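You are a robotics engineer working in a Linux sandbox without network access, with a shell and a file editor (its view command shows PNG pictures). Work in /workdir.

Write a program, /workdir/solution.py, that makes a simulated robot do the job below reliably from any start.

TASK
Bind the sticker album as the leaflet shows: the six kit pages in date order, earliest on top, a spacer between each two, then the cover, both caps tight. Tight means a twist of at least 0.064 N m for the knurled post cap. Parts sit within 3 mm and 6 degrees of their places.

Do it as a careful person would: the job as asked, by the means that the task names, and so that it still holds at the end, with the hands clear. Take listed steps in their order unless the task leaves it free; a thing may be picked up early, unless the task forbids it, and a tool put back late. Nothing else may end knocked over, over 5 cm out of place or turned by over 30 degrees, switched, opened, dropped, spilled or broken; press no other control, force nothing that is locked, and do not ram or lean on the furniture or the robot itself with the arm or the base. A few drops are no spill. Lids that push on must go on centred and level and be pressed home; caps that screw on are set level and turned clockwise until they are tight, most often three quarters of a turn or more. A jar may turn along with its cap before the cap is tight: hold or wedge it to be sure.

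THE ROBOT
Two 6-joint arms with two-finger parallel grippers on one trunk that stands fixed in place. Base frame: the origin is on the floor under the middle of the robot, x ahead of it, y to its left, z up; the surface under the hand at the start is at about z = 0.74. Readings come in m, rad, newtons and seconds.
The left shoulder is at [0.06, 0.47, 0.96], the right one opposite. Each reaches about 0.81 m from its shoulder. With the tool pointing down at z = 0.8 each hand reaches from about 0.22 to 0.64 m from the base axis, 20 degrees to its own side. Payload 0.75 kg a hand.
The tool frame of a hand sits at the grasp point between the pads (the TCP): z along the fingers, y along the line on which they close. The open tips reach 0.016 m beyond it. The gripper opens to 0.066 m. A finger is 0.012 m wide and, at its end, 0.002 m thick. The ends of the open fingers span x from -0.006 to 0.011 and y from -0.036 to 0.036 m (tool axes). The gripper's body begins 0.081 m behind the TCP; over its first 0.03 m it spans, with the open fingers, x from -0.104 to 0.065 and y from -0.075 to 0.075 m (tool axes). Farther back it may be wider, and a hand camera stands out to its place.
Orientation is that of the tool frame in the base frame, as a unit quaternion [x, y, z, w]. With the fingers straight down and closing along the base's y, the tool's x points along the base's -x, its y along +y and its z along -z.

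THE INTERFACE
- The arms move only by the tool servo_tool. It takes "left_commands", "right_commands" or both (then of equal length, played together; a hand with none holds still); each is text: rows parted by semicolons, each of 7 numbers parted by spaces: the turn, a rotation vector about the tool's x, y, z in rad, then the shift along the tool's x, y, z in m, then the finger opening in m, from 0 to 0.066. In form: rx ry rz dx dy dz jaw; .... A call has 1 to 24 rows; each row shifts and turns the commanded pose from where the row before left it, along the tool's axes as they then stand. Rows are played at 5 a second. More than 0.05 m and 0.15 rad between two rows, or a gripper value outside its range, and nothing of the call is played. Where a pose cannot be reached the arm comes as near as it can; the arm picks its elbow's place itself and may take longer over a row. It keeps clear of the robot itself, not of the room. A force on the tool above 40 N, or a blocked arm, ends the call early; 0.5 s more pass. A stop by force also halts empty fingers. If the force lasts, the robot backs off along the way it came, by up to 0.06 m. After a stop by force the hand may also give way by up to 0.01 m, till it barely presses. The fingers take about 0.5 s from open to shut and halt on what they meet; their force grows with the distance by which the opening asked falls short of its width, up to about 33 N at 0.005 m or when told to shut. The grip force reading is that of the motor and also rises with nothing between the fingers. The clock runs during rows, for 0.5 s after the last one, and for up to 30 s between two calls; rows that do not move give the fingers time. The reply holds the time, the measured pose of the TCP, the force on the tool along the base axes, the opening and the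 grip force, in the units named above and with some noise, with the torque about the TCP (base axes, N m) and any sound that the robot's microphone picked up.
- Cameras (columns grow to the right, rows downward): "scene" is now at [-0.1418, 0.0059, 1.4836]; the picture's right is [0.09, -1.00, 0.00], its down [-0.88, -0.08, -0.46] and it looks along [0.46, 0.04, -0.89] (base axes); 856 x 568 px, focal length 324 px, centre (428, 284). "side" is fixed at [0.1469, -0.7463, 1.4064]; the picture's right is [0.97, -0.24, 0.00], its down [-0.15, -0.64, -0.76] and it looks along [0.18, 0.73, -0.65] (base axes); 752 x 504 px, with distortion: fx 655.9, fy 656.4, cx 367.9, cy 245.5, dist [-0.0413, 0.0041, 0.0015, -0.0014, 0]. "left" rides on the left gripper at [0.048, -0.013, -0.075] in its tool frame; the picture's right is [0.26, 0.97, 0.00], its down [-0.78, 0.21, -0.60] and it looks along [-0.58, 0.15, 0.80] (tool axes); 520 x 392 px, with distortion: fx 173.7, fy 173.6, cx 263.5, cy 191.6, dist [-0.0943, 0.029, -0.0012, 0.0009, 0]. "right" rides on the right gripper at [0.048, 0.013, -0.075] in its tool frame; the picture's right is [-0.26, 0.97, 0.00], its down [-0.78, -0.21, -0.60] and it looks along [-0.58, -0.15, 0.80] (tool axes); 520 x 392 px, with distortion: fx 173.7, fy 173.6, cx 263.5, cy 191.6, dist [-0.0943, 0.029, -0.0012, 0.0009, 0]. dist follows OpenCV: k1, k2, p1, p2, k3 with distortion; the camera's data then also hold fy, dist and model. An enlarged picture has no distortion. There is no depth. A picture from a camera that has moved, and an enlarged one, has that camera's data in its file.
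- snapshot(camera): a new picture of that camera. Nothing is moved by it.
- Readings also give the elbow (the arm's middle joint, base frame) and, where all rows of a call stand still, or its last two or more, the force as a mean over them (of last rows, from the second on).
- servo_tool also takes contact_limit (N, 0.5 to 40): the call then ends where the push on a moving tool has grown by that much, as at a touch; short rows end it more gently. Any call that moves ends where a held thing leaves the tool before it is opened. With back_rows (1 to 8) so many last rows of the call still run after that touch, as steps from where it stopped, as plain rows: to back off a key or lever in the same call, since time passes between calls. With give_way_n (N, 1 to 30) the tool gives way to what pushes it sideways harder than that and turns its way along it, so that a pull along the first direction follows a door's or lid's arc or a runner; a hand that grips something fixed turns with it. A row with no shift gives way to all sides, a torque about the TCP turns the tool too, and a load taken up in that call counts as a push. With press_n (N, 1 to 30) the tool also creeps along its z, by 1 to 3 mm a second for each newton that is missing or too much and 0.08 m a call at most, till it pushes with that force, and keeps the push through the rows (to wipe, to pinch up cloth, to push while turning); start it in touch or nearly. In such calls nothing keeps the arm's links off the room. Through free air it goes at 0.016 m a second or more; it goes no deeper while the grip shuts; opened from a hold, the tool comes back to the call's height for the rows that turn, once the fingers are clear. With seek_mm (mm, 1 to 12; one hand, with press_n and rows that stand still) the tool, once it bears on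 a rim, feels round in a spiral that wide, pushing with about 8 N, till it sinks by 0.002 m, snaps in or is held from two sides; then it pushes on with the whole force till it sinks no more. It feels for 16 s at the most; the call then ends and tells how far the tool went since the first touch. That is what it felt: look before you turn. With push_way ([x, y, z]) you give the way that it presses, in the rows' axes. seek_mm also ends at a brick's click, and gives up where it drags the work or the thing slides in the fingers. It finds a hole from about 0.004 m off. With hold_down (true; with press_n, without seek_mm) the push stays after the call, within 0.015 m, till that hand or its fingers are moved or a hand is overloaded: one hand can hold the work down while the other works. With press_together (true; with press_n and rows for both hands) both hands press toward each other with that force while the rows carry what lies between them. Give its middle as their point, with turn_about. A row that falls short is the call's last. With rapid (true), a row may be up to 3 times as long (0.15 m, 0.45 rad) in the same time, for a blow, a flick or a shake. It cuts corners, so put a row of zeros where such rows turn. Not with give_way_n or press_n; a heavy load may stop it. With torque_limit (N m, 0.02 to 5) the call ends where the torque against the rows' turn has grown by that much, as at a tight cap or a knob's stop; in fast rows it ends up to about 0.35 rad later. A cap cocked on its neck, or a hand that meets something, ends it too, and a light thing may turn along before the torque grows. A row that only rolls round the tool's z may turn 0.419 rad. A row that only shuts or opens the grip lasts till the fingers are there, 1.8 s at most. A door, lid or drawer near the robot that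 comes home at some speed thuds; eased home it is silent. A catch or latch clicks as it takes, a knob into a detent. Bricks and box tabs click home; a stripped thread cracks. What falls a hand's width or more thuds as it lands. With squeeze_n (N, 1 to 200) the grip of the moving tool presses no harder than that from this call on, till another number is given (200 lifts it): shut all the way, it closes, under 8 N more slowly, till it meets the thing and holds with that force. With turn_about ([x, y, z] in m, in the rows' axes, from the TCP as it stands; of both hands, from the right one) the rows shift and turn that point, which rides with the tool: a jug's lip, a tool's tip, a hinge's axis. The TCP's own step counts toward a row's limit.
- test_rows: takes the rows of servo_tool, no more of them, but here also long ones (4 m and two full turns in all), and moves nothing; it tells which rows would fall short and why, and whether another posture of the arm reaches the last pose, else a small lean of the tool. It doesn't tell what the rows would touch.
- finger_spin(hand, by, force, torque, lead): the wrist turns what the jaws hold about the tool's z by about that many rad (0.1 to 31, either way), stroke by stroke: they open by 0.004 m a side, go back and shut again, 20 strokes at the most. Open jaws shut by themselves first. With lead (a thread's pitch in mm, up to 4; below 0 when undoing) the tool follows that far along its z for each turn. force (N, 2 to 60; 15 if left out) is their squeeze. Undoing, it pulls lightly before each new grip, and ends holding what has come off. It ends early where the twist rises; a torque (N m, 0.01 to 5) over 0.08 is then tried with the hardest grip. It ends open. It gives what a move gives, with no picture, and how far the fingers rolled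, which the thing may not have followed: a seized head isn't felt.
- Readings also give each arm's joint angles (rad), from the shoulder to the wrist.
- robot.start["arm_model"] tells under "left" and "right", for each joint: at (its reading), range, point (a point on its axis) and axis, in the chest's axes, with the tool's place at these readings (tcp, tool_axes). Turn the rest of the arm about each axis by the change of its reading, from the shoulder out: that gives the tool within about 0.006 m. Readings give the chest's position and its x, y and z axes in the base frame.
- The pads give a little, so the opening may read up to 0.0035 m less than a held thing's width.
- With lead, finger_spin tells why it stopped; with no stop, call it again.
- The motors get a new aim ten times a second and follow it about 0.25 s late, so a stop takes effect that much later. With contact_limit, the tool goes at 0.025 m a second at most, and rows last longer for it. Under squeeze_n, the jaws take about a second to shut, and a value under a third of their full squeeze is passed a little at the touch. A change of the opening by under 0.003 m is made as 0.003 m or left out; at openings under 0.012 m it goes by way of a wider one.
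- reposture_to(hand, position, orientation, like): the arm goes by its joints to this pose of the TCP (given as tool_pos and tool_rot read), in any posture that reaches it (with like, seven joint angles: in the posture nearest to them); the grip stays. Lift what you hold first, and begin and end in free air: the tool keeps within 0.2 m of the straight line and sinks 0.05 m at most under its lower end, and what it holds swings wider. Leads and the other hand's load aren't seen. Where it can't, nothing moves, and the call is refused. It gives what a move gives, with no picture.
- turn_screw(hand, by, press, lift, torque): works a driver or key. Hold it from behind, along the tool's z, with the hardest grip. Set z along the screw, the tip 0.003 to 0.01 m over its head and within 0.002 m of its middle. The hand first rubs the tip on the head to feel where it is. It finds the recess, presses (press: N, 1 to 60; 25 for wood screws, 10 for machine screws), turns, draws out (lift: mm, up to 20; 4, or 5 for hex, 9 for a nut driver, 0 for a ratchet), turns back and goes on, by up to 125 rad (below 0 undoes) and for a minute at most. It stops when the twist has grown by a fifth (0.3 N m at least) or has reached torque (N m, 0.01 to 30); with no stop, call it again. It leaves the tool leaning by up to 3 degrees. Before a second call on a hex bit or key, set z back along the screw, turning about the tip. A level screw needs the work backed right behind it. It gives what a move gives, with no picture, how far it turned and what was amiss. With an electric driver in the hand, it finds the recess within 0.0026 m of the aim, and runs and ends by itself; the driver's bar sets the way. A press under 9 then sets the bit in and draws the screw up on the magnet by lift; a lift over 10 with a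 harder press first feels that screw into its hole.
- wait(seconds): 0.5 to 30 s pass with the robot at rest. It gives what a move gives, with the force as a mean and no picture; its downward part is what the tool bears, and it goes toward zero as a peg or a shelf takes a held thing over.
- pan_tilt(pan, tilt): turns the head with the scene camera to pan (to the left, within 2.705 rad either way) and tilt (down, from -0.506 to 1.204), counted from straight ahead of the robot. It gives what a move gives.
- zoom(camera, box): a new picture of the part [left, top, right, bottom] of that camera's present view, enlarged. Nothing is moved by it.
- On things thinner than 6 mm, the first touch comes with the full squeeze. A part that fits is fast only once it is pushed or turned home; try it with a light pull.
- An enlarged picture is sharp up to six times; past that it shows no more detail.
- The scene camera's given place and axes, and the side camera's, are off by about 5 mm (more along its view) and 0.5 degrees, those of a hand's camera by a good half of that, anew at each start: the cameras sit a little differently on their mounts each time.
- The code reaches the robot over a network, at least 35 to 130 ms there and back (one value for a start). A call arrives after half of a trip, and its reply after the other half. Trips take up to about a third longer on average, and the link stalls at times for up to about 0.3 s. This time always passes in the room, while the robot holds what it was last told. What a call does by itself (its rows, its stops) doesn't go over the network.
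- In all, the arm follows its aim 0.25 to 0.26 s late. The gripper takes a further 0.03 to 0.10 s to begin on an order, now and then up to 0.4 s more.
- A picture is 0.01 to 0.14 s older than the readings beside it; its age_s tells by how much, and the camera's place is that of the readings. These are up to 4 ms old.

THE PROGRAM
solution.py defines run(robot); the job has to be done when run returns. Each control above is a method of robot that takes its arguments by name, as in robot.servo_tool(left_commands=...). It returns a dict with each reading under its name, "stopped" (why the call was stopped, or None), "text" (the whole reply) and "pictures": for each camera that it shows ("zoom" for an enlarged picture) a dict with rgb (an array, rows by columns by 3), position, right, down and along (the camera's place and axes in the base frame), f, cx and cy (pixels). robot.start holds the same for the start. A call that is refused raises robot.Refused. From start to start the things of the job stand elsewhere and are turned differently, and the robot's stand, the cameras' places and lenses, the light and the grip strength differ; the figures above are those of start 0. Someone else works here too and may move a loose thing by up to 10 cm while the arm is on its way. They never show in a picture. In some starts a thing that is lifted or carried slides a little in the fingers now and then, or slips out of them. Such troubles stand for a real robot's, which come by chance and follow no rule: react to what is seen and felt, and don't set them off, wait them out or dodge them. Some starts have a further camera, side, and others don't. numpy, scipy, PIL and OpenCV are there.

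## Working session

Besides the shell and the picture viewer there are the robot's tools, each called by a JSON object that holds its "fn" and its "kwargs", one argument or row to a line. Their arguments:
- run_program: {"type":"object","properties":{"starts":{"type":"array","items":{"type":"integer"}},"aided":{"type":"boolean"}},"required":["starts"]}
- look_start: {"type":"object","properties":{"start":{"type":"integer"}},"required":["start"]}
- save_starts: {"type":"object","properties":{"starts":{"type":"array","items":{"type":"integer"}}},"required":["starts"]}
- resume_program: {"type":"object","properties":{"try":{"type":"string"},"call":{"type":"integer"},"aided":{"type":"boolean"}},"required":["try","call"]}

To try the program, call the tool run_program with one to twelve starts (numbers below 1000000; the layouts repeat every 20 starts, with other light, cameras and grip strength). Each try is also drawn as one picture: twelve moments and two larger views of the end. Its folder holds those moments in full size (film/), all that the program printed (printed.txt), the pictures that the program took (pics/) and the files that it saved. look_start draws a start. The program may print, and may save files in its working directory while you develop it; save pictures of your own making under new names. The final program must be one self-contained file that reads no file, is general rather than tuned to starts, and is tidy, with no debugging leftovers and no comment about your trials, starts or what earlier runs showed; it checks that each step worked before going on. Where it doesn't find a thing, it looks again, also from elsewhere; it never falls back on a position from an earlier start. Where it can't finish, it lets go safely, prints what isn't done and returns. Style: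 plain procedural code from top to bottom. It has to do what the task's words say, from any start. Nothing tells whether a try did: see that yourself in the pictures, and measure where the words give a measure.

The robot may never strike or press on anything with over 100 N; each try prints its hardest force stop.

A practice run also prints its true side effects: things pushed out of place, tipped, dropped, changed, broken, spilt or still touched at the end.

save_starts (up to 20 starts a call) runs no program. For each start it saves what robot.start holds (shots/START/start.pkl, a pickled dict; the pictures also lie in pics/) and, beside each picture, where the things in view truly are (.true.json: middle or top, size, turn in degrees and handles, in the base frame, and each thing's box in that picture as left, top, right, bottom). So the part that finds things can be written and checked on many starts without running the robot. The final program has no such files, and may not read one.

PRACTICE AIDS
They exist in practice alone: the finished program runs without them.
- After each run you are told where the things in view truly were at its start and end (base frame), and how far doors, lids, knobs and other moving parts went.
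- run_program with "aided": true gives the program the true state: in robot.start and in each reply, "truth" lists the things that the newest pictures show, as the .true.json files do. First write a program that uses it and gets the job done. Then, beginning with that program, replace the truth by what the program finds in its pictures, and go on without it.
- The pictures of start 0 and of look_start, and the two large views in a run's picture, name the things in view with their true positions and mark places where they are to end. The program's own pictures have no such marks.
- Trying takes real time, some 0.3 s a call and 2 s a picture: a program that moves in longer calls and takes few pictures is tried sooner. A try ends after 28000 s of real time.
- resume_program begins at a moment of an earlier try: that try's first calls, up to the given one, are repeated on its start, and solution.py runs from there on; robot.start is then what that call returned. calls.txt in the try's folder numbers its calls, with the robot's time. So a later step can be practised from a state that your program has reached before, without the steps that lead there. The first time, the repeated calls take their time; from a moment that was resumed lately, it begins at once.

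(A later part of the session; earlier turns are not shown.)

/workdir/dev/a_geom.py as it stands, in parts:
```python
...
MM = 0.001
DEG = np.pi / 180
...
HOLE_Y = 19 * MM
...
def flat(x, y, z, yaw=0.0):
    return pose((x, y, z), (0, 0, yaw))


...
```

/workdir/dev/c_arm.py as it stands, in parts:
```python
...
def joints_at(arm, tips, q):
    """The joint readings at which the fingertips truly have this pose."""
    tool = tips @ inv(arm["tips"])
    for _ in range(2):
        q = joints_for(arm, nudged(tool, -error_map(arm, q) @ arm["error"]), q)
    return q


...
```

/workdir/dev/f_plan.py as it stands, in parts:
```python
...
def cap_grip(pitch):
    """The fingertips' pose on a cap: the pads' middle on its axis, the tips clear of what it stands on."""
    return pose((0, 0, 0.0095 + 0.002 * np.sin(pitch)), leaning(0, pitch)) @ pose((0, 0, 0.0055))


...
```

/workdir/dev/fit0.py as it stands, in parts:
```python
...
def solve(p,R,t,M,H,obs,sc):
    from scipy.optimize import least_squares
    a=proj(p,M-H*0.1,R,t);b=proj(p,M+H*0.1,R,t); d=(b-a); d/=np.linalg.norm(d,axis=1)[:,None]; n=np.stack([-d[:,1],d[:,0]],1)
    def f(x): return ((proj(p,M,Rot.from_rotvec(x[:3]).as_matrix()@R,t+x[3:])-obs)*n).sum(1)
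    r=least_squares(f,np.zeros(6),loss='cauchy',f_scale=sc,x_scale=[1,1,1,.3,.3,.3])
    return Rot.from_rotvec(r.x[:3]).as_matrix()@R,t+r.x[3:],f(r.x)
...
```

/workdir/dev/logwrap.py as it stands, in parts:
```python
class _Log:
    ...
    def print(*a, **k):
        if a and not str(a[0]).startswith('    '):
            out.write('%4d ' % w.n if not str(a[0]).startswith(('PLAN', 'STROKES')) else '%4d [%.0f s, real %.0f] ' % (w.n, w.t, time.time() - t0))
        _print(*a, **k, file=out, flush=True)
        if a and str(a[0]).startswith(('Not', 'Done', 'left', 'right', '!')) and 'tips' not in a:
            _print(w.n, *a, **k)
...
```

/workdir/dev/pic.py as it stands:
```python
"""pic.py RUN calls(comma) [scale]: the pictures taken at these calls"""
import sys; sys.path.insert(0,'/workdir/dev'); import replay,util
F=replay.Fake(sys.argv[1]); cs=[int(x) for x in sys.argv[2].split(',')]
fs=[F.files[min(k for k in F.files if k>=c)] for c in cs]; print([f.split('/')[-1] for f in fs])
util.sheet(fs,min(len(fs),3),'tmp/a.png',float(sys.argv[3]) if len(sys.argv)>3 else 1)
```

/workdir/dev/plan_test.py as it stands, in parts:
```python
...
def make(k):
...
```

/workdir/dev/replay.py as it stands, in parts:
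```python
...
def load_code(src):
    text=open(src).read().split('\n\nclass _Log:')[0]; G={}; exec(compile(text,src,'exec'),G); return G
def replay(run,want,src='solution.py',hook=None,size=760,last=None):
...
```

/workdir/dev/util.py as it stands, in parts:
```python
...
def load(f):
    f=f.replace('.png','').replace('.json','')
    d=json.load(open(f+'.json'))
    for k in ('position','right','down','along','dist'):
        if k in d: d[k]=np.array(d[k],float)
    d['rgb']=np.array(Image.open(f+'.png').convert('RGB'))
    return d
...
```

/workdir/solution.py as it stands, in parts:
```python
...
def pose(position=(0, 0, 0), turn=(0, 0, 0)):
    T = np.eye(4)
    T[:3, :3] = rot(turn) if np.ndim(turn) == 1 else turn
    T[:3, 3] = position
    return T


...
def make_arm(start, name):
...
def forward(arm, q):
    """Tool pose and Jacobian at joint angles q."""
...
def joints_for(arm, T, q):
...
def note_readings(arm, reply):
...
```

```bash
cd /workdir; grep "spin\|truth" runs/020_start6/debug.txt | cut -c1-420; for s in 0 14 18; do echo == $s; grep "STROKES\|TAP\|truth\|stroke " runs/020_start$s/debug.txt | sed 's/knurled/c/; s/album b/b/; s/squeeze/sq/; s/truth//' | awk '{printf "%s%s", $0, ($2=="stroke"||$2=="TAP"||$3=="s,")?" ":"\n"}' | cut -c1-330 | awk 'NR%2==1' | head -24; done
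```

```text
  50   truth [('knurled', [0.518, -0.133, 0.791], 30.0, 0), ('album b', [0.44, -0.114, 0.769], -90.0, 0)]
  52 spin 22 15 None None | ['fingers rolled: 8.447', 'strokes: 7']
  53   truth [('knurled', [0.518, -0.135, 0.793], -47.0, 0), ('album b', [0.448, -0.093, 0.772], -107.0, 0)]
  54 spin 6 15 0.02 the arm has no room for the strokes | ['fingers rolled: 2.164', 'strokes: 6', 'stopped: the arm has no room for the strokes']
  55   truth [('knurled', [0.518, -0.134, 0.793], -167.0, 0), ('album b', [0.447, -0.093, 0.772], -106.0, 0)]
  56 spin 3 15 0.04 the grip shut on nothing | ['fingers rolled: 0.0', 'strokes: 0', 'stopped: the grip shut on nothing']
  57   truth [('knurled', [0.525, -0.139, 0.793], -169.0, 0), ('album b', [0.454, -0.099, 0.772], -105.0, 0)]
  58 spin 3 15 0.064 the jaws are shut, and hold nothing | ['fingers rolled: 0.0', 'strokes: 0', 'stopped: the jaws are shut, and hold nothing']
  59   truth [('knurled', [0.525, -0.139, 0.793], -169.0, 0), ('album b', [0.454, -0.099, 0.772], -105.0, 0)]
  60 spin 3 15 0.08 the jaws are shut, and hold nothing | ['fingers rolled: 0.0', 'strokes: 0', 'stopped: the jaws are shut, and hold nothing']
  61   truth [('knurled', [0.525, -0.139, 0.793], -169.0, 0), ('album b', [0.454, -0.099, 0.772], -105.0, 0)]
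  62 spin 3 15 0.1 the jaws are shut, and hold nothing | ['fingers rolled: 0.0', 'strokes: 0', 'stopped: the jaws are shut, and hold nothing']
  63   truth [('knurled', [0.525, -0.139, 0.793], -169.0, 0), ('album b', [0.454, -0.1, 0.772], -105.0, 0)]
  64 spin 3 15 0.14 the jaws are shut, and hold nothing | ['fingers rolled: 0.0', 'strokes: 0', 'stopped: the jaws are shut, and hold nothing']
  65   truth [('knurled', [0.525, -0.139, 0.793], -169.0, 0), ('album b', [0.454, -0.1, 0.772], -106.0, 0)]
  66 spin 3 15 0.2 the jaws are shut, and hold nothing | ['fingers rolled: 0.0', 'strokes: 0', 'stopped: the jaws are shut, and hold nothing']
  67   truth [('knurled', [0.525, -0.139, 0.793], -169.0, 0), ('album b', [0.454, -0.1, 0.772], -106.0, 0)]
  68 spin 3 30 0.3 the jaws are shut, and hold nothing | ['fingers rolled: 0.0', 'strokes: 0', 'stopped: the jaws are shut, and hold nothing']
  69   truth [('knurled', [0.525, -0.139, 0.793], -169.0, 0), ('album b', [0.454, -0.1, 0.772], -106.0, 0)]
  70 spin 3 30 0.6 the jaws are shut, and hold nothing | ['fingers rolled: 0.0', 'strokes: 0', 'stopped: the jaws are shut, and hold nothing']
  71   truth [('knurled', [0.525, -0.139, 0.793], -169.0, 0), ('album b', [0.454, -0.1, 0.772], -106.0, 0)]
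== 0
  36 TAP cap 0 0 0.0045 [ 0.  -0.3 35.2 -0.  -0.  -0.3] [-0.3  0.1 34.9  0.1  0.1 -0.1] [0.2 0.6 2.2]   38 [48 s, real 105] STROKES right pitch 32 from 95 to -10 worst 0.4   44    [('c', [0.519, -0.045, 0.791], 45.0, 0), ('b', [0.44, -0.064, 0.769], -90.0, 0)]
  57    [('c', [0.519, -0.045, 0.791], -60.0, 0), ('b', [0.44, -0.064, 0.769], -90.0, 0)]
  73    [('c', [0.519, -0.045, 0.79], -119.0, 0), ('b', [0.44, -0.064, 0.769], -90.0, 0)]
  89    [('c', [0.519, -0.046, 0.789], -177.0, 0), ('b', [0.44, -0.064, 0.769], -90.0, 0)]
 105    [('c', [0.518, -0.046, 0.788], 123.0, 0), ('b', [0.439, -0.064, 0.769], -90.0, 0)]
 112    [('c', [0.518, -0.046, 0.788], 44.0, 0), ('b', [0.439, -0.064, 0.769], -90.0, 0)]
 119    [('c', [0.519, -0.045, 0.788], 42.0, 1), ('b', [0.439, -0.061, 0.771], -92.0, 1)]
 126    [('c', [0.516, -0.045, 0.788], 43.0, 1), ('b', [0.436, -0.061, 0.771], -92.0, 1)]
 133    [('c', [0.518, -0.045, 0.788], 43.0, 1), ('b', [0.438, -0.062, 0.771], -92.0, 1)]
== 14
  52 TAP cap 1 0 0.0045 [-0.1 -1.2 39.9 -0.3 -0.1 -0.3] [-1.8  0.3 40.2 -0.9 -1.4 -0.2] [-4.1  5.   3. ]   55 TAP cap 1 0 0.0065 [-0.1 -0.7 37.  -1.1 -1.5 -0.2] [-0.  -0.6 35.5  0.4  0.4 -0.1] [-6.2  7.2  2.5]   57 [67 s, real 154] STROKES left pitch 44 from 0 to -85 worst 2.1   63    [('c', [0.569, 0.005, 0.791], -162.0, 0), ('
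  76    [('c', [0.569, 0.004, 0.791], 117.0, 0), ('b', [0.49, -0.014, 0.769], -90.0, 0)]
  92    [('c', [0.57, 0.004, 0.79], 123.0, 0), ('b', [0.49, -0.014, 0.769], -90.0, 0)]
 108    [('c', [0.569, 0.004, 0.789], 123.0, 0), ('b', [0.49, -0.014, 0.769], -90.0, 0)]
 124    [('c', [0.569, 0.004, 0.789], 123.0, 0), ('b', [0.49, -0.014, 0.769], -90.0, 0)]
 140    [('c', [0.569, 0.004, 0.788], -164.0, 1), ('b', [0.489, -0.013, 0.771], -91.0, 1)]
 147    [('c', [0.569, 0.004, 0.788], -165.0, 1), ('b', [0.489, -0.012, 0.771], -92.0, 1)]
 154    [('c', [0.569, 0.003, 0.79], -168.0, 3), ('b', [0.489, -0.009, 0.772], -95.0, 3)]
 161    [('c', [0.567, 0.002, 0.79], 164.0, 4), ('b', [0.49, 0.03, 0.774], -123.0, 4)]
 168    [('c', [0.567, -0.003, 0.79], 147.0, 2), ('b', [0.501, 0.046, 0.775], -140.0, 2)]
== 18
  47 TAP cap 1 0 0.0045 [-1.2 -1.  36.1 -0.3 -0.1 -0.2] [-1.2 -0.3 35.9  2.4  1.1 -0.1] [ 0.6 -0.6  3.5]   49 [60 s, real 140] STROKES left pitch 48 from -10 to -70 worst 2.2   56    [('c', [0.62, 0.022, 0.792], 44.0, 3), ('b', [0.539, 0.036, 0.772], -86.0, 3)]
  69    [('c', [0.617, 0.018, 0.792], -13.0, 3), ('b', [0.536, 0.031, 0.772], -85.0, 3)]
  85    [('c', [0.579, -0.002, 0.791], 143.0, 1), ('b', [0.506, 0.035, 0.771], -103.0, 1)]
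 101    [('c', [0.585, -0.004, 0.791], 144.0, 1), ('b', [0.512, 0.032, 0.771], -102.0, 1)]
 117    [('c', [0.575, -0.004, 0.791], 144.0, 1), ('b', [0.502, 0.032, 0.771], -102.0, 1)]
 133    [('c', [0.585, -0.004, 0.791], 145.0, 1), ('b', [0.511, 0.03, 0.771], -101.0, 1)]
 149    [('c', [0.577, -0.003, 0.791], 145.0, 1), ('b', [0.503, 0.032, 0.771], -102.0, 1)]
 159    [('c', [0.585, -0.004, 0.791], 145.0, 1), ('b', [0.511, 0.03, 0.771], -101.0, 1)]
 166    [('c', [0.585, -0.005, 0.791], 144.0, 1), ('b', [0.511, 0.03, 0.771], -102.0, 1)]
 173    [('c', [0.568, -0.013, 0.791], 137.0, 1), ('b', [0.499, 0.031, 0.771], -109.0, 1)]
 180    [('c', [0.568, -0.013, 0.791], 137.0, 1), ('b', [0.499, 0.031, 0.771], -109.0, 1)]
 187    [('c', [0.571, -0.001, 0.791], 145.0, 1), ('b', [0.497, 0.033, 0.771], -101.0, 1)]
 194    [('c', [0.572, -0.002, 0.791], 144.0, 1), ('b', [0.498, 0.033, 0.771], -102.0, 1)]
 201    [('c', [0.577, -0.004, 0.791], 144.0, 1), ('b', [0.504, 0.031, 0.771], -102.0, 1)]
```

```bash
cd /workdir; sed -n '/PLAN/,/stroke 1 /p' runs/020_start18/debug.txt | cut -c1-150 | grep -v "look" | tail -42; python3 - <<'E'
import pickle
st,L=pickle.load(open('/workdir/runs/020_start18/log.pkl','rb'))
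last=None
for n,name,kw,r in L[:62]:
    t=[(x['name'][:7],x['centre'],x['yaw'],x['tilt']) for x in (r.get('truth') or []) if 'back' in x['name'] or 'cap' in x['name'] and x['centre'][2]>0.78]
    if t and t!=last and n>40: print(n,name,t); last=t
E
python3 dev/pic.py 020_start18 46,47,51,53,59,62 0.9
```

```text
  12 [11 s, real 41] PLAN cap 1 left cost 6.4 x 4 pitch 45 direct yaws 0 -45
  18   lying cap 1 0.86 [-1.   0.4 -0.   0.1  0.1  0. ]
  18   over [-0.6  0.2 14.3  0.1  0.2  0. ]
  19   sunk [-0.1 -1.9  0.3 -0.1  0.1 -0.1] extra 0.0 [-1.2  4.3  2.7]
  20   width 15.0
  23   grip 0.89 [-0.5 -0.2  0.6  0.2 -1.2  0.1]
  26   grip 0.81 [-0.3  0.4 -0.1  0.2 -0.1 -0. ]
  29   grip 0.70 [ 0.1 -0.2 -0.2 -0.1  0.5  0.1]
  30   lined False [-2.  -0.5 -1.1  0.   0.  -0.1]
  31   lined False [-0.6  0.1 -0.8  0.2  0.1  0.1]
  33   grip 0.89 [ 0.4 -0.2 -0.3  0.7  0.7 -0.1]
  33   lined True [ 0.7 -0.  -1.3  1.1  0.9 -0. ]
  34   lined False [-0.7  0.6  0.8  0.3  0.2 -0.1]
  35   lined False [-0.   1.7  0.8 -0.1  0.2  0.1]
  36   lined False [-0.8 -0.6  0.9 -0.  -0.3  0.1]
  37   lined False [ 0.9  1.1 -1.   0.   0.  -0.1]
  38   lined False [ 0.4  0.8  0.7 -0.1 -0.2 -0.1]
  40   grip 0.84 [ 0.5 -0.8 -0.  -3.4 -1.2  0.1]
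  40   lined True [ 1.6 -0.3  0.8 -3.4 -1.5 -0.2]
  41   lined False [-0.5 -0.4 -2.6  0.2  0.4 -0.4]
  42   lined False [-0.8  0.3  0.7 -0.  -0.2 -0.2]
  44   grip 0.81 [-0.1  0.1  0.   0.6  0.4  0. ]
  44   lined True [-0.1  0.1  0.4  0.8  0.2 -0.3]
  47   grip 0.84 [-0.5  0.5  0.2  2.4  1.3 -0. ]
  47 TAP cap 1 0 0.0045 [-1.2 -1.  36.1 -0.3 -0.1 -0.2] [-1.2 -0.3 35.9  2.4  1.1 -0.1] [ 0.6 -0.6  3.5]
  47 thread True
  49 [60 s, real 140] STROKES left pitch 48 from -10 to -70 worst 2.2
  56   truth [('knurled', [0.62, 0.022, 0.792], 44.0, 3), ('album b', [0.539, 0.036, 0.772], -86.0, 3)]
  57   open [ 2.8  0.6  0.2 -0.4 -0.6  0.2] [ -3.   2.   2.  13. -12. -17.] [-6.   3.8  2.5] [ 0.02 -0.04  0.01] 29.1
  59   cap 0.46 [ 0.45  3.97 35.96  0.84  1.39 -0.  ]
  60   open [ 1.8 -0.6 -0.7 -0.1 -0.2  0.1] [ -1.  11. -17.  -1.   3.  -0.] [-5.8  6.1  1.5] [-0.05 -0.03 -0.06] 29.1
  62   cap 0.38 [ 0.24  1.05 31.96  0.36  0.24 -0.  ]
  62 stroke 0 squeeze 18 turns 0.00
  63   shut [ 2.5 -0.6  0.   0.1 -0.1 -0.1] [0. 0. 0. 0. 0. 0.] [-3.5  2.6  1.7] [0.07 0.04 0.08] 15.3
  64   turned [-0.6  0.7 -0.9 -0.7 -0.6  0.6] [  1. -22.  56.  40. -42. -43.] [-5.7  2.4  3.9] [-0.09  0.01  0.06] 15.1
  65   truth [('knurled', [0.62, 0.017, 0.792], -14.0, 3), ('album b', [0.539, 0.032, 0.772], -87.0, 3)]
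  66   open [ 1.6  1.8  1.  -0.1 -0.1 -0.2] [ -5.  -7.  13.  -4. -11.   2.] [-4.3  6.1  1.3] [-0.07 -0.05 -0.05] 30.3
  68   cap 0.81 [-3.12  1.12 36.    2.57  0.35 -0.  ]
  69   truth [('knurled', [0.617, 0.018, 0.792], -13.0, 3), ('album b', [0.536, 0.031, 0.772], -85.0, 3)]
  69 stroke 1 squeeze 18 turns 0.16
41 servo_tool [('knurled', [0.619, 0.016, 0.795], 41.0, 0), ('album b', [0.54, 0.033, 0.773], -89.0, 0)]
42 servo_tool [('knurled', [0.619, 0.017, 0.799], 41.0, 1), ('album b', [0.54, 0.035, 0.776], -89.0, 1)]
43 snapshot [('knurled', [0.619, 0.017, 0.798], 41.0, 1), ('album b', [0.54, 0.035, 0.776], -89.0, 1)]
45 servo_tool [('knurled', [0.618, 0.016, 0.792], 41.0, 3), ('album b', [0.538, 0.034, 0.772], -88.0, 3)]
48 servo_tool [('knurled', [0.618, 0.016, 0.792], 41.0, 3), ('album b', [0.539, 0.034, 0.772], -88.0, 3)]
55 servo_tool [('knurled', [0.62, 0.022, 0.792], 44.0, 3), ('album b', [0.539, 0.036, 0.772], -86.0, 3)]
['054_left.png', '055_zoom.png', '061_left.png', '063_left.png', '069_zoom.png', '072_zoom.png']
```

View /workdir/tmp/a.png

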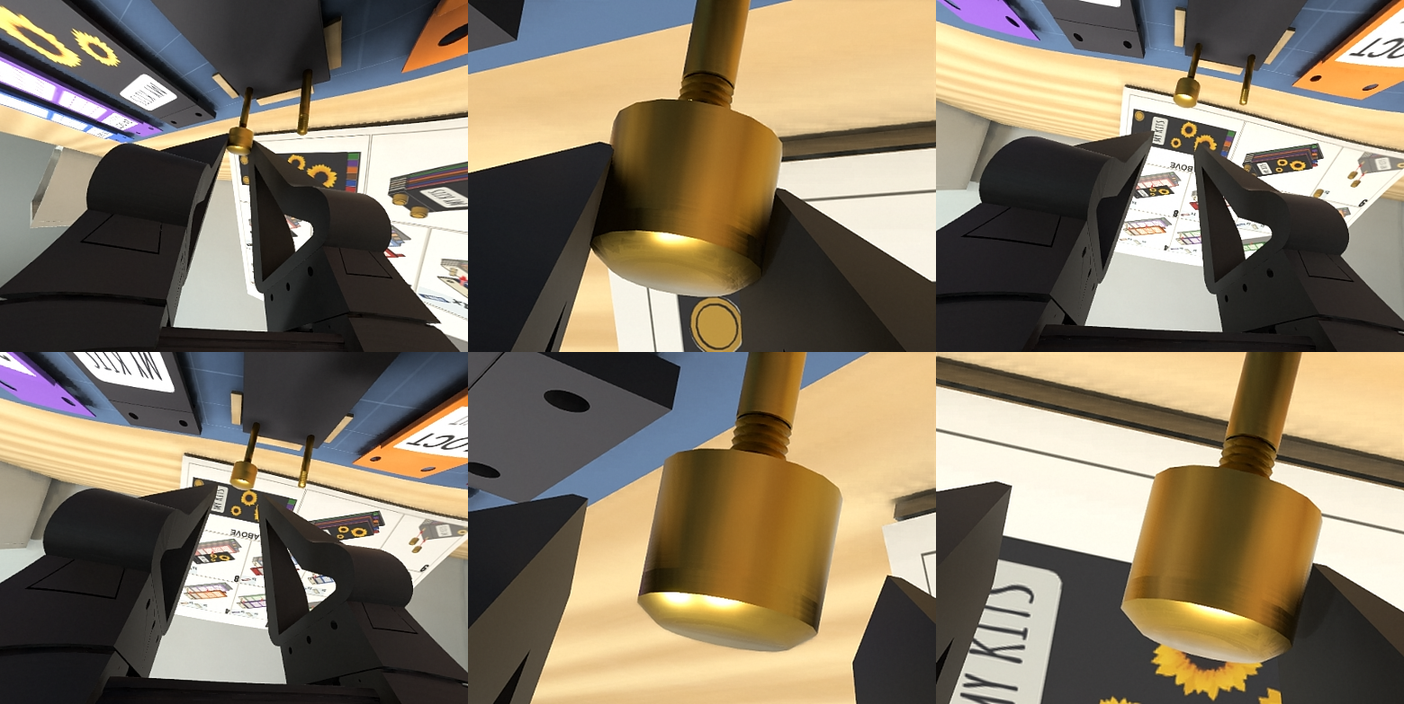

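```bash
cd /workdir; cat > dev/tr.py <<'E'
"""tr.py RUN lo hi [words]: truth changes of the back cover and the caps in the air"""
import pickle,sys
st,L=pickle.load(open('/workdir/runs/%s/log.pkl'%sys.argv[1],'rb'))
last=None; words=sys.argv[4:] or ['back','cap']
for n,name,kw,r in L:
    t=[(x['name'][:12],x['centre'],x['yaw'],x['tilt']) for x in (r.get('truth') or []) if any(w in x['name'] for w in words) and not('cap' in x['name'] and x['centre'][2]<0.77)]
    if t and t!=last and int(sys.argv[2])<=n<=int(sys.argv[3]): print(n,name[:5],str(t).replace("'","").replace('knurled post','cap').replace('album back c','back')); last=t
E
python3 dev/tr.py 020_start18 27 46; echo; grep "lined\|TAP" runs/018_start18/debug.txt | cut -c1-130 | head -20; python3 dev/tr.py 018_start18 27 50; echo;  grep "lined\|TAP" runs/020_start14/debug.txt | cut -c1-130 | tail -8; python3 dev/tr.py 020_start14 44 57
```

```text
27 servo [(cap, [0.622, 0.016, 0.8], 45.0, 2), (back, [0.54, 0.036, 0.769], -90.0, 0)]
28 snaps [(cap, [0.622, 0.016, 0.8], 45.0, 1), (back, [0.54, 0.036, 0.769], -90.0, 0)]
30 servo [(cap, [0.619, 0.017, 0.796], 45.0, 1), (back, [0.54, 0.036, 0.771], -90.0, 1)]
31 servo [(cap, [0.62, 0.017, 0.797], 45.0, 1), (back, [0.54, 0.036, 0.769], -90.0, 0)]
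34 servo [(cap, [0.62, 0.017, 0.798], 43.0, 4), (back, [0.541, 0.035, 0.773], -91.0, 4)]
35 servo [(cap, [0.62, 0.019, 0.798], 43.0, 5), (back, [0.541, 0.035, 0.773], -89.0, 5)]
36 servo [(cap, [0.619, 0.016, 0.799], 43.0, 4), (back, [0.54, 0.031, 0.773], -89.0, 4)]
37 servo [(cap, [0.621, 0.018, 0.797], 42.0, 4), (back, [0.542, 0.034, 0.772], -89.0, 4)]
38 servo [(cap, [0.62, 0.017, 0.799], 41.0, 4), (back, [0.541, 0.033, 0.773], -88.0, 4)]
39 snaps [(cap, [0.62, 0.017, 0.799], 41.0, 4), (back, [0.542, 0.032, 0.773], -89.0, 4)]
41 servo [(cap, [0.619, 0.016, 0.795], 41.0, 0), (back, [0.54, 0.033, 0.773], -89.0, 0)]
42 servo [(cap, [0.619, 0.017, 0.799], 41.0, 1), (back, [0.54, 0.035, 0.776], -89.0, 1)]
43 snaps [(cap, [0.619, 0.017, 0.798], 41.0, 1), (back, [0.54, 0.035, 0.776], -89.0, 1)]
45 servo [(cap, [0.618, 0.016, 0.792], 41.0, 3), (back, [0.538, 0.034, 0.772], -88.0, 3)]

  30   lined False [-2.4  0.9 -2.3  0.2  0.2 -0.1]
  31   lined False [-1.3  0.  -1.5  0.2  0.4  0.2]
  32   lined False [-1.5 -0.1 -0.4  0.2  0.3  0.1]
  33   lined False [-0.2  1.7 -0.1  0.1  0.1 -0.1]
  34   lined False [-0.4 -0.3  0.3 -0.3 -0.1  0.1]
  36   lined True [ 1.3 -1.5 -0.1 -2.5 -1.4  0. ]
  37   lined False [-0.5  0.6 -2.9  0.2  0.1 -0.4]
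  38   lined False [-0.3  0.2  0.6 -0.3  0.2  0.2]
  40   lined True [ 1.  -0.7  0.5 -1.7 -1.2  0.2]
  41   lined False [ 0.3  0.6 -4.5  0.4 -0.  -0.2]
  42   lined False [-1.9  1.2 -2.6  0.2  0.3  0.1]
  43   lined False [-0.4  2.  -1.8 -0.  -0.1 -0.2]
  44   lined False [-3.6  2.  -4.9  0.4  0.6  0.2]
  45   lined False [-0.9 -0.3  2.2 -0.3 -0.3  0. ]
  47   lined True [-0.4  0.2  2.6  0.9  0.1 -0.1]
  50 TAP cap 1 0 0.0045 [-0.4 -0.8 38.5  0.2 -0.1 -0.1] [ 0.6 -1.2 37.9  0.6  0.3 -0. ] [-6.4  5.9  5.3]
  53 TAP cap 1 0 0.0065 [ 2.5 -3.1 37.9 -0.5 -0.1 -0. ] [ 2.7 -3.  38.   0.8  0.7  0. ] [-2.5  0.9  6.8]
  55   lined False [-1.3  0.9  0.9  0.1  0.1 -0.1]
  56   lined False [ 0.4 -2.  -1.3  0.  -0.1  0.1]
  57   lined False [ 1.  -0.2 -0.1  0.1 -0.2 -0. ]
27 servo [(cap, [0.624, 0.016, 0.806], 45.0, 0), (back, [0.54, 0.036, 0.769], -90.0, 0)]
29 zoom [(cap, [0.624, 0.016, 0.806], 44.0, 0), (back, [0.54, 0.036, 0.769], -90.0, 0)]
30 servo [(cap, [0.618, 0.018, 0.795], 44.0, 0), (back, [0.54, 0.036, 0.769], -90.0, 0)]
31 servo [(cap, [0.619, 0.017, 0.796], 45.0, 0), (back, [0.54, 0.036, 0.769], -90.0, 0)]
32 servo [(cap, [0.619, 0.016, 0.797], 43.0, 3), (back, [0.541, 0.035, 0.772], -90.0, 3)]
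33 servo [(cap, [0.62, 0.018, 0.797], 42.0, 3), (back, [0.542, 0.035, 0.772], -89.0, 3)]
34 servo [(cap, [0.62, 0.016, 0.798], 41.0, 3), (back, [0.542, 0.034, 0.773], -90.0, 3)]
37 servo [(cap, [0.62, 0.018, 0.795], 41.0, 0), (back, [0.541, 0.037, 0.772], -90.0, 0)]
38 servo [(cap, [0.619, 0.017, 0.799], 40.0, 3), (back, [0.541, 0.034, 0.773], -89.0, 3)]
39 snaps [(cap, [0.62, 0.017, 0.799], 40.0, 3), (back, [0.541, 0.034, 0.773], -89.0, 3)]
40 zoom [(cap, [0.62, 0.017, 0.798], 40.0, 3), (back, [0.541, 0.034, 0.773], -89.0, 3)]
41 servo [(cap, [0.62, 0.018, 0.794], 40.0, 1), (back, [0.541, 0.037, 0.771], -89.0, 1)]
42 servo [(cap, [0.618, 0.018, 0.796], 40.0, 1), (back, [0.538, 0.033, 0.773], -87.0, 1)]
43 servo [(cap, [0.619, 0.02, 0.796], 40.0, 1), (back, [0.539, 0.033, 0.774], -86.0, 1)]
44 servo [(cap, [0.616, 0.019, 0.793], 40.0, 2), (back, [0.535, 0.031, 0.773], -84.0, 2)]
45 servo [(cap, [0.619, 0.017, 0.8], 40.0, 1), (back, [0.538, 0.029, 0.779], -84.0, 1)]
48 servo [(cap, [0.619, 0.016, 0.794], 40.0, 1), (back, [0.539, 0.028, 0.772], -84.0, 1)]
50 zoom [(cap, [0.619, 0.016, 0.794], 40.0, 1), (back, [0.539, 0.028, 0.772], -85.0, 1)]

  42   lined False [-1.1  0.6 -1.1  0.3  0.2 -0.1]
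  43   lined False [ 0.  -1.2 -2.  -0.   0.1  0. ]
  44   lined False [ 0.5  0.7  0.5  0.2 -0.  -0.2]
  46   lined True [-0.4  1.4 -0.2 -0.1 -0.1 -0.2]
  47   lined False [-0.2  0.4  1.7  0.  -0.1  0.1]
  49   lined True [-1.   0.9  0.7 -0.1 -0.   0.1]
  52 TAP cap 1 0 0.0045 [-0.1 -1.2 39.9 -0.3 -0.1 -0.3] [-1.8  0.3 40.2 -0.9 -1.4 -0.2] [-4.1  5.   3. ]
  55 TAP cap 1 0 0.0065 [-0.1 -0.7 37.  -1.1 -1.5 -0.2] [-0.  -0.6 35.5  0.4  0.4 -0.1] [-6.2  7.2  2.5]
44 servo [(cap, [0.569, 0.007, 0.798], -163.0, 1), (back, [0.49, -0.014, 0.769], -90.0, 0)]
45 snaps [(cap, [0.568, 0.006, 0.797], -163.0, 1), (back, [0.49, -0.014, 0.769], -90.0, 0)]
47 servo [(cap, [0.568, 0.006, 0.798], -163.0, 1), (back, [0.49, -0.014, 0.769], -90.0, 0)]
49 zoom [(cap, [0.567, 0.006, 0.798], -163.0, 1), (back, [0.49, -0.014, 0.769], -90.0, 0)]
50 servo [(cap, [0.568, 0.005, 0.795], -163.0, 1), (back, [0.49, -0.014, 0.769], -90.0, 0)]
53 servo [(cap, [0.569, 0.004, 0.791], -163.0, 0), (back, [0.49, -0.014, 0.769], -90.0, 0)]
56 servo [(cap, [0.569, 0.005, 0.791], -163.0, 0), (back, [0.49, -0.014, 0.769], -90.0, 0)]
```

```bash
cd /workdir; for s in 0 14; do echo == $s; grep "shut\|turned" runs/020_start$s/debug.txt | sed 's/  */ /g' | awk '/shut/{match($0,/\[[^]]*\]/); s=substr($0,RSTART,RLENGTH)} /turned/{print s, $0}' | cut -c1-190; done
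```

```text
== 0
[-0.1 1. 1.3 0.2 -0.2 0.3]  52 turned [-0. -0.8 -0.1 0.5 -0.8 0.5] [ 0. -18. 43. -19. -37. 20.] [-3.2 -5. 4.6] [ 0. -0.01 0.05] 14.8
[-0.3 1. 1.5 0.4 -0.1 0.5]  59 turned [ 0.3 -0.4 -0.2 0.3 -0.6 0.4] [ 0. -11. 27. -14. -25. 12.] [-4.1 -5.1 7.1] [ 0.06 -0.01 0.08] 14.8
[ 0.1 -0.2 1. 0.1 -0. 0.3]  62 turned [ 0.4 -0.5 0. 0.4 -0.9 0.5] [ 1. -14. 34. -20. -32. 18.] [-2.9 -5.3 5.1] [0.03 0. 0.05] 14.8
[ 0.3 -0.2 0.7 0.2 -0.1 0.5]  65 turned [ 0.4 -0.3 0.1 0.6 -1. 0.8] [ -0. -19. 44. -21. -43. 19.] [-2.7 -4.6 5.8] [-0.07 0. 0.08] 14.8
[-0.1 0.5 1.3 0.2 -0.1 0.5]  68 turned [ 0.2 -0.6 -0.3 0.4 -0.8 0.3] [ 1. -14. 34. -19. -30. 20.] [-2.4 -3.4 5.1] [ 0.03 -0.06 0.06] 14.4
[-0.1 -0.1 0.6 0.1 0. 0.2]  75 turned [ 0.4 -0.8 -0.3 0.5 -0.9 0.5] [ -0. -17. 40. -20. -37. 20.] [-2.7 -3.9 4.9] [ 0.03 -0.05 0.02] 14.8
[ 0.4 0.6 1.7 0.3 -0.2 0.3]  78 turned [-0.3 -0.8 0.1 0.6 -1. 0.4] [ 1. -21. 47. -22. -40. 26.] [-0.3 -2.4 5.1] [ 0.05 -0.02 0.05] 14.8
[ 0.7 -0.4 0.9 -0. 0.1 0.3]  81 turned [ 0.5 -0.7 -0.2 0.5 -0.9 0.3] [ 0. -15. 35. -19. -33. 22.] [-2. -4.2 6.3] [ 0.04 -0.04 0.06] 14.8
[-0. 0.5 1.5 0. -0. 0. ]  84 turned [ 0.4 -0.9 0. 0.7 -0.8 0.3] [ -1. -18. 41. -18. -37. 22.] [-2.7 -4.2 6.1] [-0.03 0.03 0.04] 14.8
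[-0.3 0.6 1.5 0. 0.1 0.1]  91 turned [ 0.5 -0.9 -0.2 0.5 -0.8 0.3] [ -0. -15. 35. -18. -32. 20.] [-1.3 -3. 5.1] [ 0.06 -0.03 0.07] 14.8
[-0.4 0.1 1.5 -0.1 -0. 0.4]  94 turned [ 0.4 -1. 0. 0.5 -0.9 0.2] [ 0. -15. 35. -21. -31. 24.] [-0.1 -2. 3.2] [0.1 0.01 0.05] 14.4
[-0.2 0.4 1.6 -0.1 0. 0.4]  97 turned [ 0.3 -0.5 -0.7 0.4 -0.9 -0. ] [ 1. -10. 29. -20. -26. 26.] [-1.8 -3.3 4.8] [ 0.12 -0.08 0.02] 14.8
[ 0.4 -0.1 1.2 -0.2 0.2 0.3]  100 turned [ 0.4 -0.5 -0.1 0.4 -0.8 0.3] [ 0. -12. 30. -17. -28. 18.] [-1.1 -3.2 4.5] [ 0.12 -0.04 0.03] 14.8
[-0.3 -0.7 1. -0.1 0.1 0.4]  107 turned [-0.2 -0.6 -0.7 0.3 -0.8 0.2] [ 2. -11. 29. -19. -25. 22.] [-3. -4.7 5.2] [ 0.07 -0.04 0.17] 14.8
[-0.2 0.2 1.6 0.1 0. 0.2]  114 turned [ 0.3 -0.6 -0.8 0.4 -0.9 0.6] [ 1. -14. 37. -22. -35. 19.] [-0.8 -3.7 4.3] [ 0.08 -0.04 0.13] 14.8
[-0.6 0.3 -0.2 -0.1 0.2 0.2]  121 turned [-0.6 -0.1 -0.5 0.3 -0.9 0.7] [ 3. -15. 38. -23. -34. 20.] [-2.6 -4.9 5. ] [-0.01 -0.05 0.16] 14.8
[-0.6 -0.2 0.6 -0.2 0.1 0.4]  128 turned [-1. 0.3 -0.1 0.3 -1. 0.4] [ 4. -14. 35. -24. -29. 25.] [-2.1 -2.5 5.1] [ 0.07 -0.06 0.2 ] 14.8
== 14
[-0.5 0.5 -0.3 -0.6 -0.1 0.6]  71 turned [ 1.2 -1.9 -1.7 -0.2 -0.8 0.6] [ 5. -4. 17. 5. -30. -9.] [-5. 4.4 5.4] [-0.09 -0.03 0.05] 14.5
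[-2. -0.2 -0.5 -0. 0.2 0.2]  78 turned [ 1. -2.5 -1.5 -0.4 -0.7 0.5] [ 5. -2. 12. 8. -27. -9.] [-7.2 5.7 7.1] [-0.06 0. 0.07] 14.7
[-0. 0. -0.5 -0.2 0. 0.3]  81 turned [ 0.7 -2.2 -1.5 -0.2 -0.7 0.7] [ 6. -6. 19. 4. -31. -7.] [-3.7 4.9 3.4] [-0.11 -0.05 0.09] 14.7
[-0.8 0.7 -0.4 -0.2 0. 0.2]  84 turned [ 0.9 -3.3 -1.7 -0.1 -0.7 0.5] [ 7. 2. 2. -1. -23. 2.] [-6.6 4.9 5.9] [-0.1 -0.06 0.06] 15.0
[ 0.4 -0.4 0.1 0. -0.1 0.3]  87 turned [ 1.1 -2.8 -1.4 -0.3 -0.6 0.3] [ 4. 4. -0. 4. -18. -5.] [-6.9 6.9 5.5] [-0.07 -0.06 0.07] 14.7
[-0.8 -0.2 -0.3 -0.2 0.2 0.6]  94 turned [ 1.5 -2.8 -1.5 -0.3 -0.6 0.5] [ 4. 5. -2. 2. -19. -0.] [-6.6 5.8 6.6] [-0.06 -0.06 0.04] 14.7
[-0.1 -0.2 -0.4 -0. -0.1 0.5]  97 turned [ 0.9 -2.3 -1.4 -0.2 -0.6 0.2] [ 4. 4. -0. 3. -15. -5.] [-6.8 6.6 5.5] [-0.07 0.02 0.11] 15.0
[ 0.3 0.4 1.1 -0.1 0.3 0.6]  100 turned [ 1. -3.1 -1.9 -0.5 -0.7 0.2] [ 4. 5. 1. 9. -20. -11.] [-6.4 4.6 5. ] [ 0.01 -0.07 0.04] 14.7
[-0.3 -0.6 -0.2 -0.3 0.2 0.6]  103 turned [ 1.2 -2.6 -1.3 -0.2 -0.7 0.4] [ 5. 1. 4. 3. -22. -6.] [-3.4 3.5 4.5] [-0.1 -0.11 0.06] 14.7
[ 0.1 0. -0.2 -0.1 0.3 0.3]  110 turned [ 1.2 -2.8 -1.6 -0.2 -0.5 0.7] [ 5. 2. 4. 1. -23. 4.] [-7.2 6.6 5.8] [-0.07 -0.01 0.03] 15.0
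[ 0.1 0.6 -0.5 -0.2 -0.1 0.4]  113 turned [ 1. -3.2 -2.1 -0.3 -0.6 0.1] [ 4. 11. -11. 3. -12. -4.] [-6.8 5.3 5.7] [-0.08 -0.04 0.08] 14.7
[-1.6 -0.1 -0.6 0. 0. 0.2]  116 turned [ 1. -3.1 -1.6 -0.4 -0.9 0.5] [ 6. -2. 13. 8. -30. -11.] [-4.8 4.1 4.5] [-0.07 0.03 0.06] 14.7
[-0.3 0. -0. -0. 0. 0.5]  119 turned [ 1. -2.5 -1.6 -0.2 -0.7 0.5] [ 5. -0. 9. 4. -25. -7.] [-7.1 6.5 5.7] [-0.07 -0.01 0.05] 14.7
[-0.6 -0.2 -0.6 -0.1 -0.1 0.4]  126 turned [ 0.5 -2.3 -1.2 -0.5 -0.9 0.7] [ 5. -11. 33. 17. -40. -20.] [-4.2 2.5 5.7] [-0.09 -0.04 0.05] 15.0
[-1.1 0.3 0.5 -0. -0.2 0. ]  129 turned [ 0.7 -3.7 -2.1 -0.2 -0.6 0.6] [ 7. 3. 4. 2. -25. 0.] [-5.3 4.1 5.4] [-0.11 0.03 0.11] 15.0
[-1. -0.2 -0.9 0.2 0.3 0.3]  132 turned [ 0.6 -2.7 -1.1 -0.4 -0.7 0.6] [ 5. -5. 18. 10. -30. -11.] [-4.6 3.7 4.4] [-0.09 -0.02 0.11] 15.0
[-1.3 0. -0.2 0. 0.3 0.5]  135 turned [ 0.7 -2.9 -2.3 -0.4 -0.6 0.8] [ 5. -1. 15. 10. -31. -6.] [-3.4 3.8 4.1] [-0.06 -0.02 0.14] 15.2
[-2. 0.1 0.5 0.2 0.3 0.4]  142 turned [ 0.6 -3.5 -2.6 -0.4 -0.8 0.8] [ 7. -3. 19. 11. -37. -9.] [-4.7 3.5 4.8] [-0.11 0.04 0.14] 15.2
[-0.3 0.2 0.2 0.1 0.2 0.3]  149 turned [ 0.5 -4. -0.8 -0.6 -0.7 0.7] [ 7. -3. 15. 12. -32. -8.] [-5. 3.7 4.4] [-0.05 0.05 0.14] 15.2
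[-0.8 0.1 -0.9 0.1 0.2 0.2]  156 turned [-1.7 -7.1 -1.7 -0.6 -0.1 0.8] [ 12. 5. 2. 9. -25. 9.] [-5.5 1.7 3.8] [-0.08 0.1 0.2 ] 14.7
[-0.8 -0.2 0.7 0.1 0.1 0.1]  163 turned [ -7.1 -12. -2.5 -0.6 -0.1 0.1] [ 22. 4. 6. 11. -27. 5.] [-6.6 1.9 4.7] [-0.17 0.08 0.19] 15.2
```

```bash
cd /workdir; cat dev/an9.py; cat > dev/an15.py <<'E'
import sys,pickle; sys.path.insert(0,'dev')
import replay; G=replay.load_code('solution.py'); globals().update(G)
for run,name in [('020_start0','right'),('020_start14','left'),('019_start6','right'),('020_start18','left')]:
    st,L=pickle.load(open('runs/%s/log.pkl'%run,'rb')); st['pictures']=pickle.load(open('shots/%s/start.pkl'%run.split('start')[1],'rb'))['pictures']
    arm=make_arm(st,name); aim=arm['read']; D=[];Tq=[]
    for n,nm,kw,r in L:
        if nm=='reposture_to' and kw['hand']==name: aim=pose(kw['position'],Rotation.from_quat(kw['orientation']).as_matrix())
        if nm=='servo_tool' and name+'_commands' in kw:
            for row in kw[name+'_commands'].split(';'):
                v=np.array(row.split(),float); aim=aim@pose(v[3:6],v[:3])
            note_readings(arm,r); qa=joints_for(arm,aim,arm['q']); J=forward(arm,arm['q'])[1]
            if n>45: D.append(qa-arm['q']); Tq.append(J.T@np.r_[arm['force'],arm['torque']])
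    D=np.array(D);Tq=np.array(Tq)
    print(run,len(D))
    for j in range(6):
        A=np.c_[Tq[:,j],np.ones(len(D))]; c=np.linalg.lstsq(A,D[:,j],rcond=None)[0]; k=np.polyfit(D[:,j],Tq[:,j],1)
        print('  j%d K %.1f..%.1f  offset %.1f mrad  corr %.2f  d range %.0f..%.0f  tau %.2f..%.2f'%(j,-k[0],-1/c[0],c[1]*1e3,np.corrcoef(D[:,j],Tq[:,j])[0,1],D[:,j].min()*1e3,D[:,j].max()*1e3,Tq[:,j].min(),Tq[:,j].max()))
E
python3 dev/an15.py
```

```text
import sys,pickle; sys.path.insert(0,'dev')
import replay,util; globals().update(replay.load_code('solution.py'))
np.set_printoptions(linewidth=200,suppress=True,precision=0)
F=replay.Fake(sys.argv[1]); name=sys.argv[2]; lo,hi=(int(sys.argv[3]),int(sys.argv[4])) if len(sys.argv)>3 else (0,9999)
arm=make_arm(F.start,name); aim=arm['aim']; qc=arm['q']
def f(v): return ' '.join('%4d'%round(x) for x in v)
for n,call,kw,r in F.L:
    if call=='servo_tool' and name+'_commands' in kw:
        rows=[[float(x) for x in row.split()] for row in kw[name+'_commands'].split(';')]
        Q=[qc]
        for row in rows: aim=aim@pose(row[3:6],row[:3]); Q.append(joints_for(arm,aim,Q[-1]))
        q0=arm['q']; note_readings(arm,r); qc=Q[-1]
        if lo<=n<=hi: print('%3d %2d rows | last row'%(n,len(rows)),f((Q[-1]-Q[-2])*1e3),'| dq',f((arm['q']-q0)*1e3),'| q-cmd',f((arm['q']-qc)*1e3),'| F',f(arm['force']), 'z %.0f'%(arm['read'][2,3]*1e3), r['stopped'][:30] if r['stopped'] else '')
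        if r['stopped']: aim=arm['read']; qc=arm['q']
020_start0 53
  j0 K 235.0..324.0  offset -0.5 mrad  corr -0.85  d range -6..4  tau -1.22..1.49
  j1 K 70.4..372.1  offset 2.9 mrad  corr -0.43  d range -31..21  tau -3.43..1.36
  j2 K 27.1..359.9  offset -25.4 mrad  corr -0.27  d range -54..-3  tau -1.54..1.95
  j3 K 41.4..168.5  offset 0.3 mrad  corr -0.50  d range -4..7  tau -0.57..0.36
  j4 K 1.4..3342.1  offset 10.8 mrad  corr -0.02  d range -5..26  tau -0.69..1.40
  j5 K 3.0..35.8  offset 4.4 mrad  corr -0.29  d range -4..17  tau -0.14..0.07
020_start14 74
  j0 K 182.6..477.4  offset 0.4 mrad  corr -0.62  d range -17..6  tau -1.79..2.00
  j1 K 50.1..199.1  offset -2.2 mrad  corr -0.50  d range -63..22  tau -3.34..1.31
  j2 K 6.1..581.0  offset -26.2 mrad  corr -0.10  d range -53..9  tau -1.16..1.80
  j3 K 10.5..125.9  offset -1.8 mrad  corr -0.29  d range -19..9  tau -0.33..0.77
  j4 K -6.7..-539.3  offset 6.4 mrad  corr 0.11  d range -10..28  tau -1.60..1.74
  j5 K 2.2..31.3  offset -2.0 mrad  corr -0.27  d range -18..13  tau -0.08..0.22
019_start6 80
  j0 K 106.4..170.4  offset 0.7 mrad  corr -0.79  d range -4..9  tau -1.49..0.74
  j1 K -41.1..-277.8  offset -18.2 mrad  corr 0.38  d range -60..0  tau -3.94..1.60
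  j2 K 104.0..244.6  offset 4.8 mrad  corr -0.65  d range -19..28  tau -3.55..2.43
  j3 K -0.9..-4549.7  offset 3.1 mrad  corr 0.01  d range -3..9  tau -0.47..0.16
  j4 K -60.2..-470.0  offset -7.4 mrad  corr 0.36  d range -18..9  tau -1.83..2.00
  j5 K 2.1..7.5  offset -0.7 mrad  corr -0.53  d range -8..19  tau -0.08..0.04
020_start18 96
  j0 K 216.3..451.2  offset -1.4 mrad  corr -0.69  d range -7..5  tau -1.70..1.75
  j1 K 18.5..126.8  offset -8.2 mrad  corr -0.38  d range -67..9  tau -2.08..2.08
  j2 K 21.5..113.3  offset -13.7 mrad  corr -0.44  d range -45..9  tau -0.96..1.52
  j3 K 1.5..126.3  offset -0.7 mrad  corr -0.11  d range -14..14  tau -0.16..0.35
  j4 K -21.9..-146.9  offset 1.2 mrad  corr 0.39  d range -14..20  tau -0.73..1.37
  j5 K 0.4..23.1  offset -0.1 mrad  corr -0.13  d range -16..15  tau -0.04..0.07
```

```bash
cd /workdir; cat > dev/an16.py <<'E'
import sys; sys.path.insert(0,'dev')
from plan_test import *
np.set_printoptions(precision=2,suppress=True,linewidth=200)
for k,a,side,pitch,yaw,obs in [(0,1,1,32,-10,'shift .3 -1 -1.3  turn .35 -.85 0 (rel. shut)'),(14,0,1,44,-85,'shift 1.5 -2.9 -1.3 turn -.1 -.8 .1')]:
    job=make(k); arm=job['arms'][a]; cap=job['back']@flat(0,side*HOLE_Y,0.034)
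    q=arm['q']
    for _ in range(4): q=joints_at(arm,flat(*cap[:3,3],yaw*DEG)@cap_grip(pitch*DEG),q)
    T,J=forward(arm,q); p=cap[:3,3]+(0,0,.008); J=J.copy(); J[:3]+=np.cross(J[3:].T,p-T[:3,3]).T
    print(k,obs)
    bias=np.r_[np.array([-.3,-.3*side,-1])*0.010,0,0,0]
    for K in ([250,250,250,28,28,28],[250,250,250,100,28,28],[250,250,250,14,14,14],[250,250,250,60,60,60]):
        C=J@np.diag(1/np.array(K,float))@J.T
        for kc,kr in ((2500,0.01),(2500,5),(1200,2)):
            S=np.diag([1/kc]*3+[1/kr,1/kr,1e3]); W=np.linalg.solve(C+S,bias); d=S@W
            print('  ',K[3:],kc,kr,'F',W[:3],'M',W[3:],'shift',d[:3]/MM,'turn',d[3:]/DEG)
E
python3 dev/an16.py
```

```text
0 shift .3 -1 -1.3  turn .35 -.85 0 (rel. shut)
   [28, 28, 28] 2500 0.01 F [ 0.36 -0.22 -3.81] M [ 0. -0.  0.] shift [ 0.15 -0.09 -1.52] turn [ 0.49 -1.02  0.37]
   [28, 28, 28] 2500 5 F [ 0.16 -0.38 -3.88] M [ 0.04 -0.09  0.  ] shift [ 0.06 -0.15 -1.55] turn [ 0.46 -0.98  0.39]
   [28, 28, 28] 1200 2 F [-0.03 -0.39 -3.18] M [ 0.02 -0.03  0.  ] shift [-0.02 -0.32 -2.65] turn [ 0.46 -0.92  0.37]
   [100, 28, 28] 2500 0.01 F [-0.14 -0.02 -3.98] M [ 0. -0.  0.] shift [-0.05 -0.01 -1.59] turn [ 0.75 -0.8   0.19]
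   [100, 28, 28] 2500 5 F [-0.32 -0.23 -4.04] M [ 0.06 -0.07  0.  ] shift [-0.13 -0.09 -1.62] turn [ 0.69 -0.78  0.24]
   [100, 28, 28] 1200 2 F [-0.39 -0.24 -3.33] M [ 0.02 -0.02  0.  ] shift [-0.33 -0.2  -2.78] turn [ 0.68 -0.71  0.22]
   [14, 14, 14] 2500 0.01 F [ 0.88 -0.19 -3.75] M [ 0. -0.  0.] shift [ 0.35 -0.07 -1.5 ] turn [ 0.33 -1.19  0.52]
   [14, 14, 14] 2500 5 F [ 0.6  -0.33 -3.84] M [ 0.03 -0.1   0.  ] shift [ 0.24 -0.13 -1.54] turn [ 0.32 -1.12  0.54]
   [14, 14, 14] 1200 2 F [ 0.39 -0.31 -3.13] M [ 0.01 -0.04  0.  ] shift [ 0.33 -0.26 -2.61] turn [ 0.34 -1.1   0.53]
   [60, 60, 60] 2500 0.01 F [-0.2  -0.36 -3.82] M [ 0. -0.  0.] shift [-0.08 -0.14 -1.53] turn [ 0.63 -0.86  0.22]
   [60, 60, 60] 2500 5 F [-0.35 -0.51 -3.9 ] M [ 0.05 -0.07  0.  ] shift [-0.14 -0.2  -1.56] turn [ 0.6  -0.84  0.23]
   [60, 60, 60] 1200 2 F [-0.44 -0.52 -3.21] M [ 0.02 -0.03  0.  ] shift [-0.37 -0.44 -2.68] turn [ 0.56 -0.76  0.21]
14 shift 1.5 -2.9 -1.3 turn -.1 -.8 .1
   [28, 28, 28] 2500 0.01 F [ 1.21 -3.91 -4.45] M [-0. -0.  0.] shift [ 0.48 -1.56 -1.78] turn [-0.44 -0.35  0.14]
   [28, 28, 28] 2500 5 F [ 1.12 -3.83 -4.49] M [-0.04 -0.03  0.  ] shift [ 0.45 -1.53 -1.8 ] turn [-0.43 -0.32  0.15]
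   [28, 28, 28] 1200 2 F [ 0.52 -2.65 -3.49] M [-0.02 -0.01  0.  ] shift [ 0.43 -2.21 -2.91] turn [-0.46 -0.4   0.25]
   [100, 28, 28] 2500 0.01 F [ 1.23 -3.82 -4.49] M [-0. -0.  0.] shift [ 0.49 -1.53 -1.8 ] turn [-0.39 -0.41  0.11]
   [100, 28, 28] 2500 5 F [ 1.13 -3.75 -4.53] M [-0.03 -0.03  0.  ] shift [ 0.45 -1.5  -1.81] turn [-0.38 -0.37  0.13]
   [100, 28, 28] 1200 2 F [ 0.54 -2.56 -3.54] M [-0.01 -0.02  0.  ] shift [ 0.45 -2.13 -2.95] turn [-0.39 -0.46  0.21]
   [14, 14, 14] 2500 0.01 F [ 0.87 -3.77 -4.31] M [-0. -0.  0.] shift [ 0.35 -1.51 -1.73] turn [-0.48 -0.26  0.13]
   [14, 14, 14] 2500 5 F [ 0.79 -3.67 -4.36] M [-0.04 -0.02  0.  ] shift [ 0.31 -1.47 -1.75] turn [-0.46 -0.24  0.15]
   [14, 14, 14] 1200 2 F [ 0.43 -2.68 -3.43] M [-0.02 -0.01  0.  ] shift [ 0.36 -2.23 -2.86] turn [-0.52 -0.33  0.27]
   [60, 60, 60] 2500 0.01 F [ 1.66 -4.15 -4.6 ] M [-0. -0.  0.] shift [ 0.67 -1.66 -1.84] turn [-0.42 -0.44  0.16]
   [60, 60, 60] 2500 5 F [ 1.57 -4.08 -4.65] M [-0.04 -0.04  0.  ] shift [ 0.63 -1.63 -1.86] turn [-0.41 -0.42  0.17]
   [60, 60, 60] 1200 2 F [ 0.62 -2.63 -3.54] M [-0.01 -0.02  0.  ] shift [ 0.51 -2.2  -2.95] turn [-0.42 -0.47  0.23]
```

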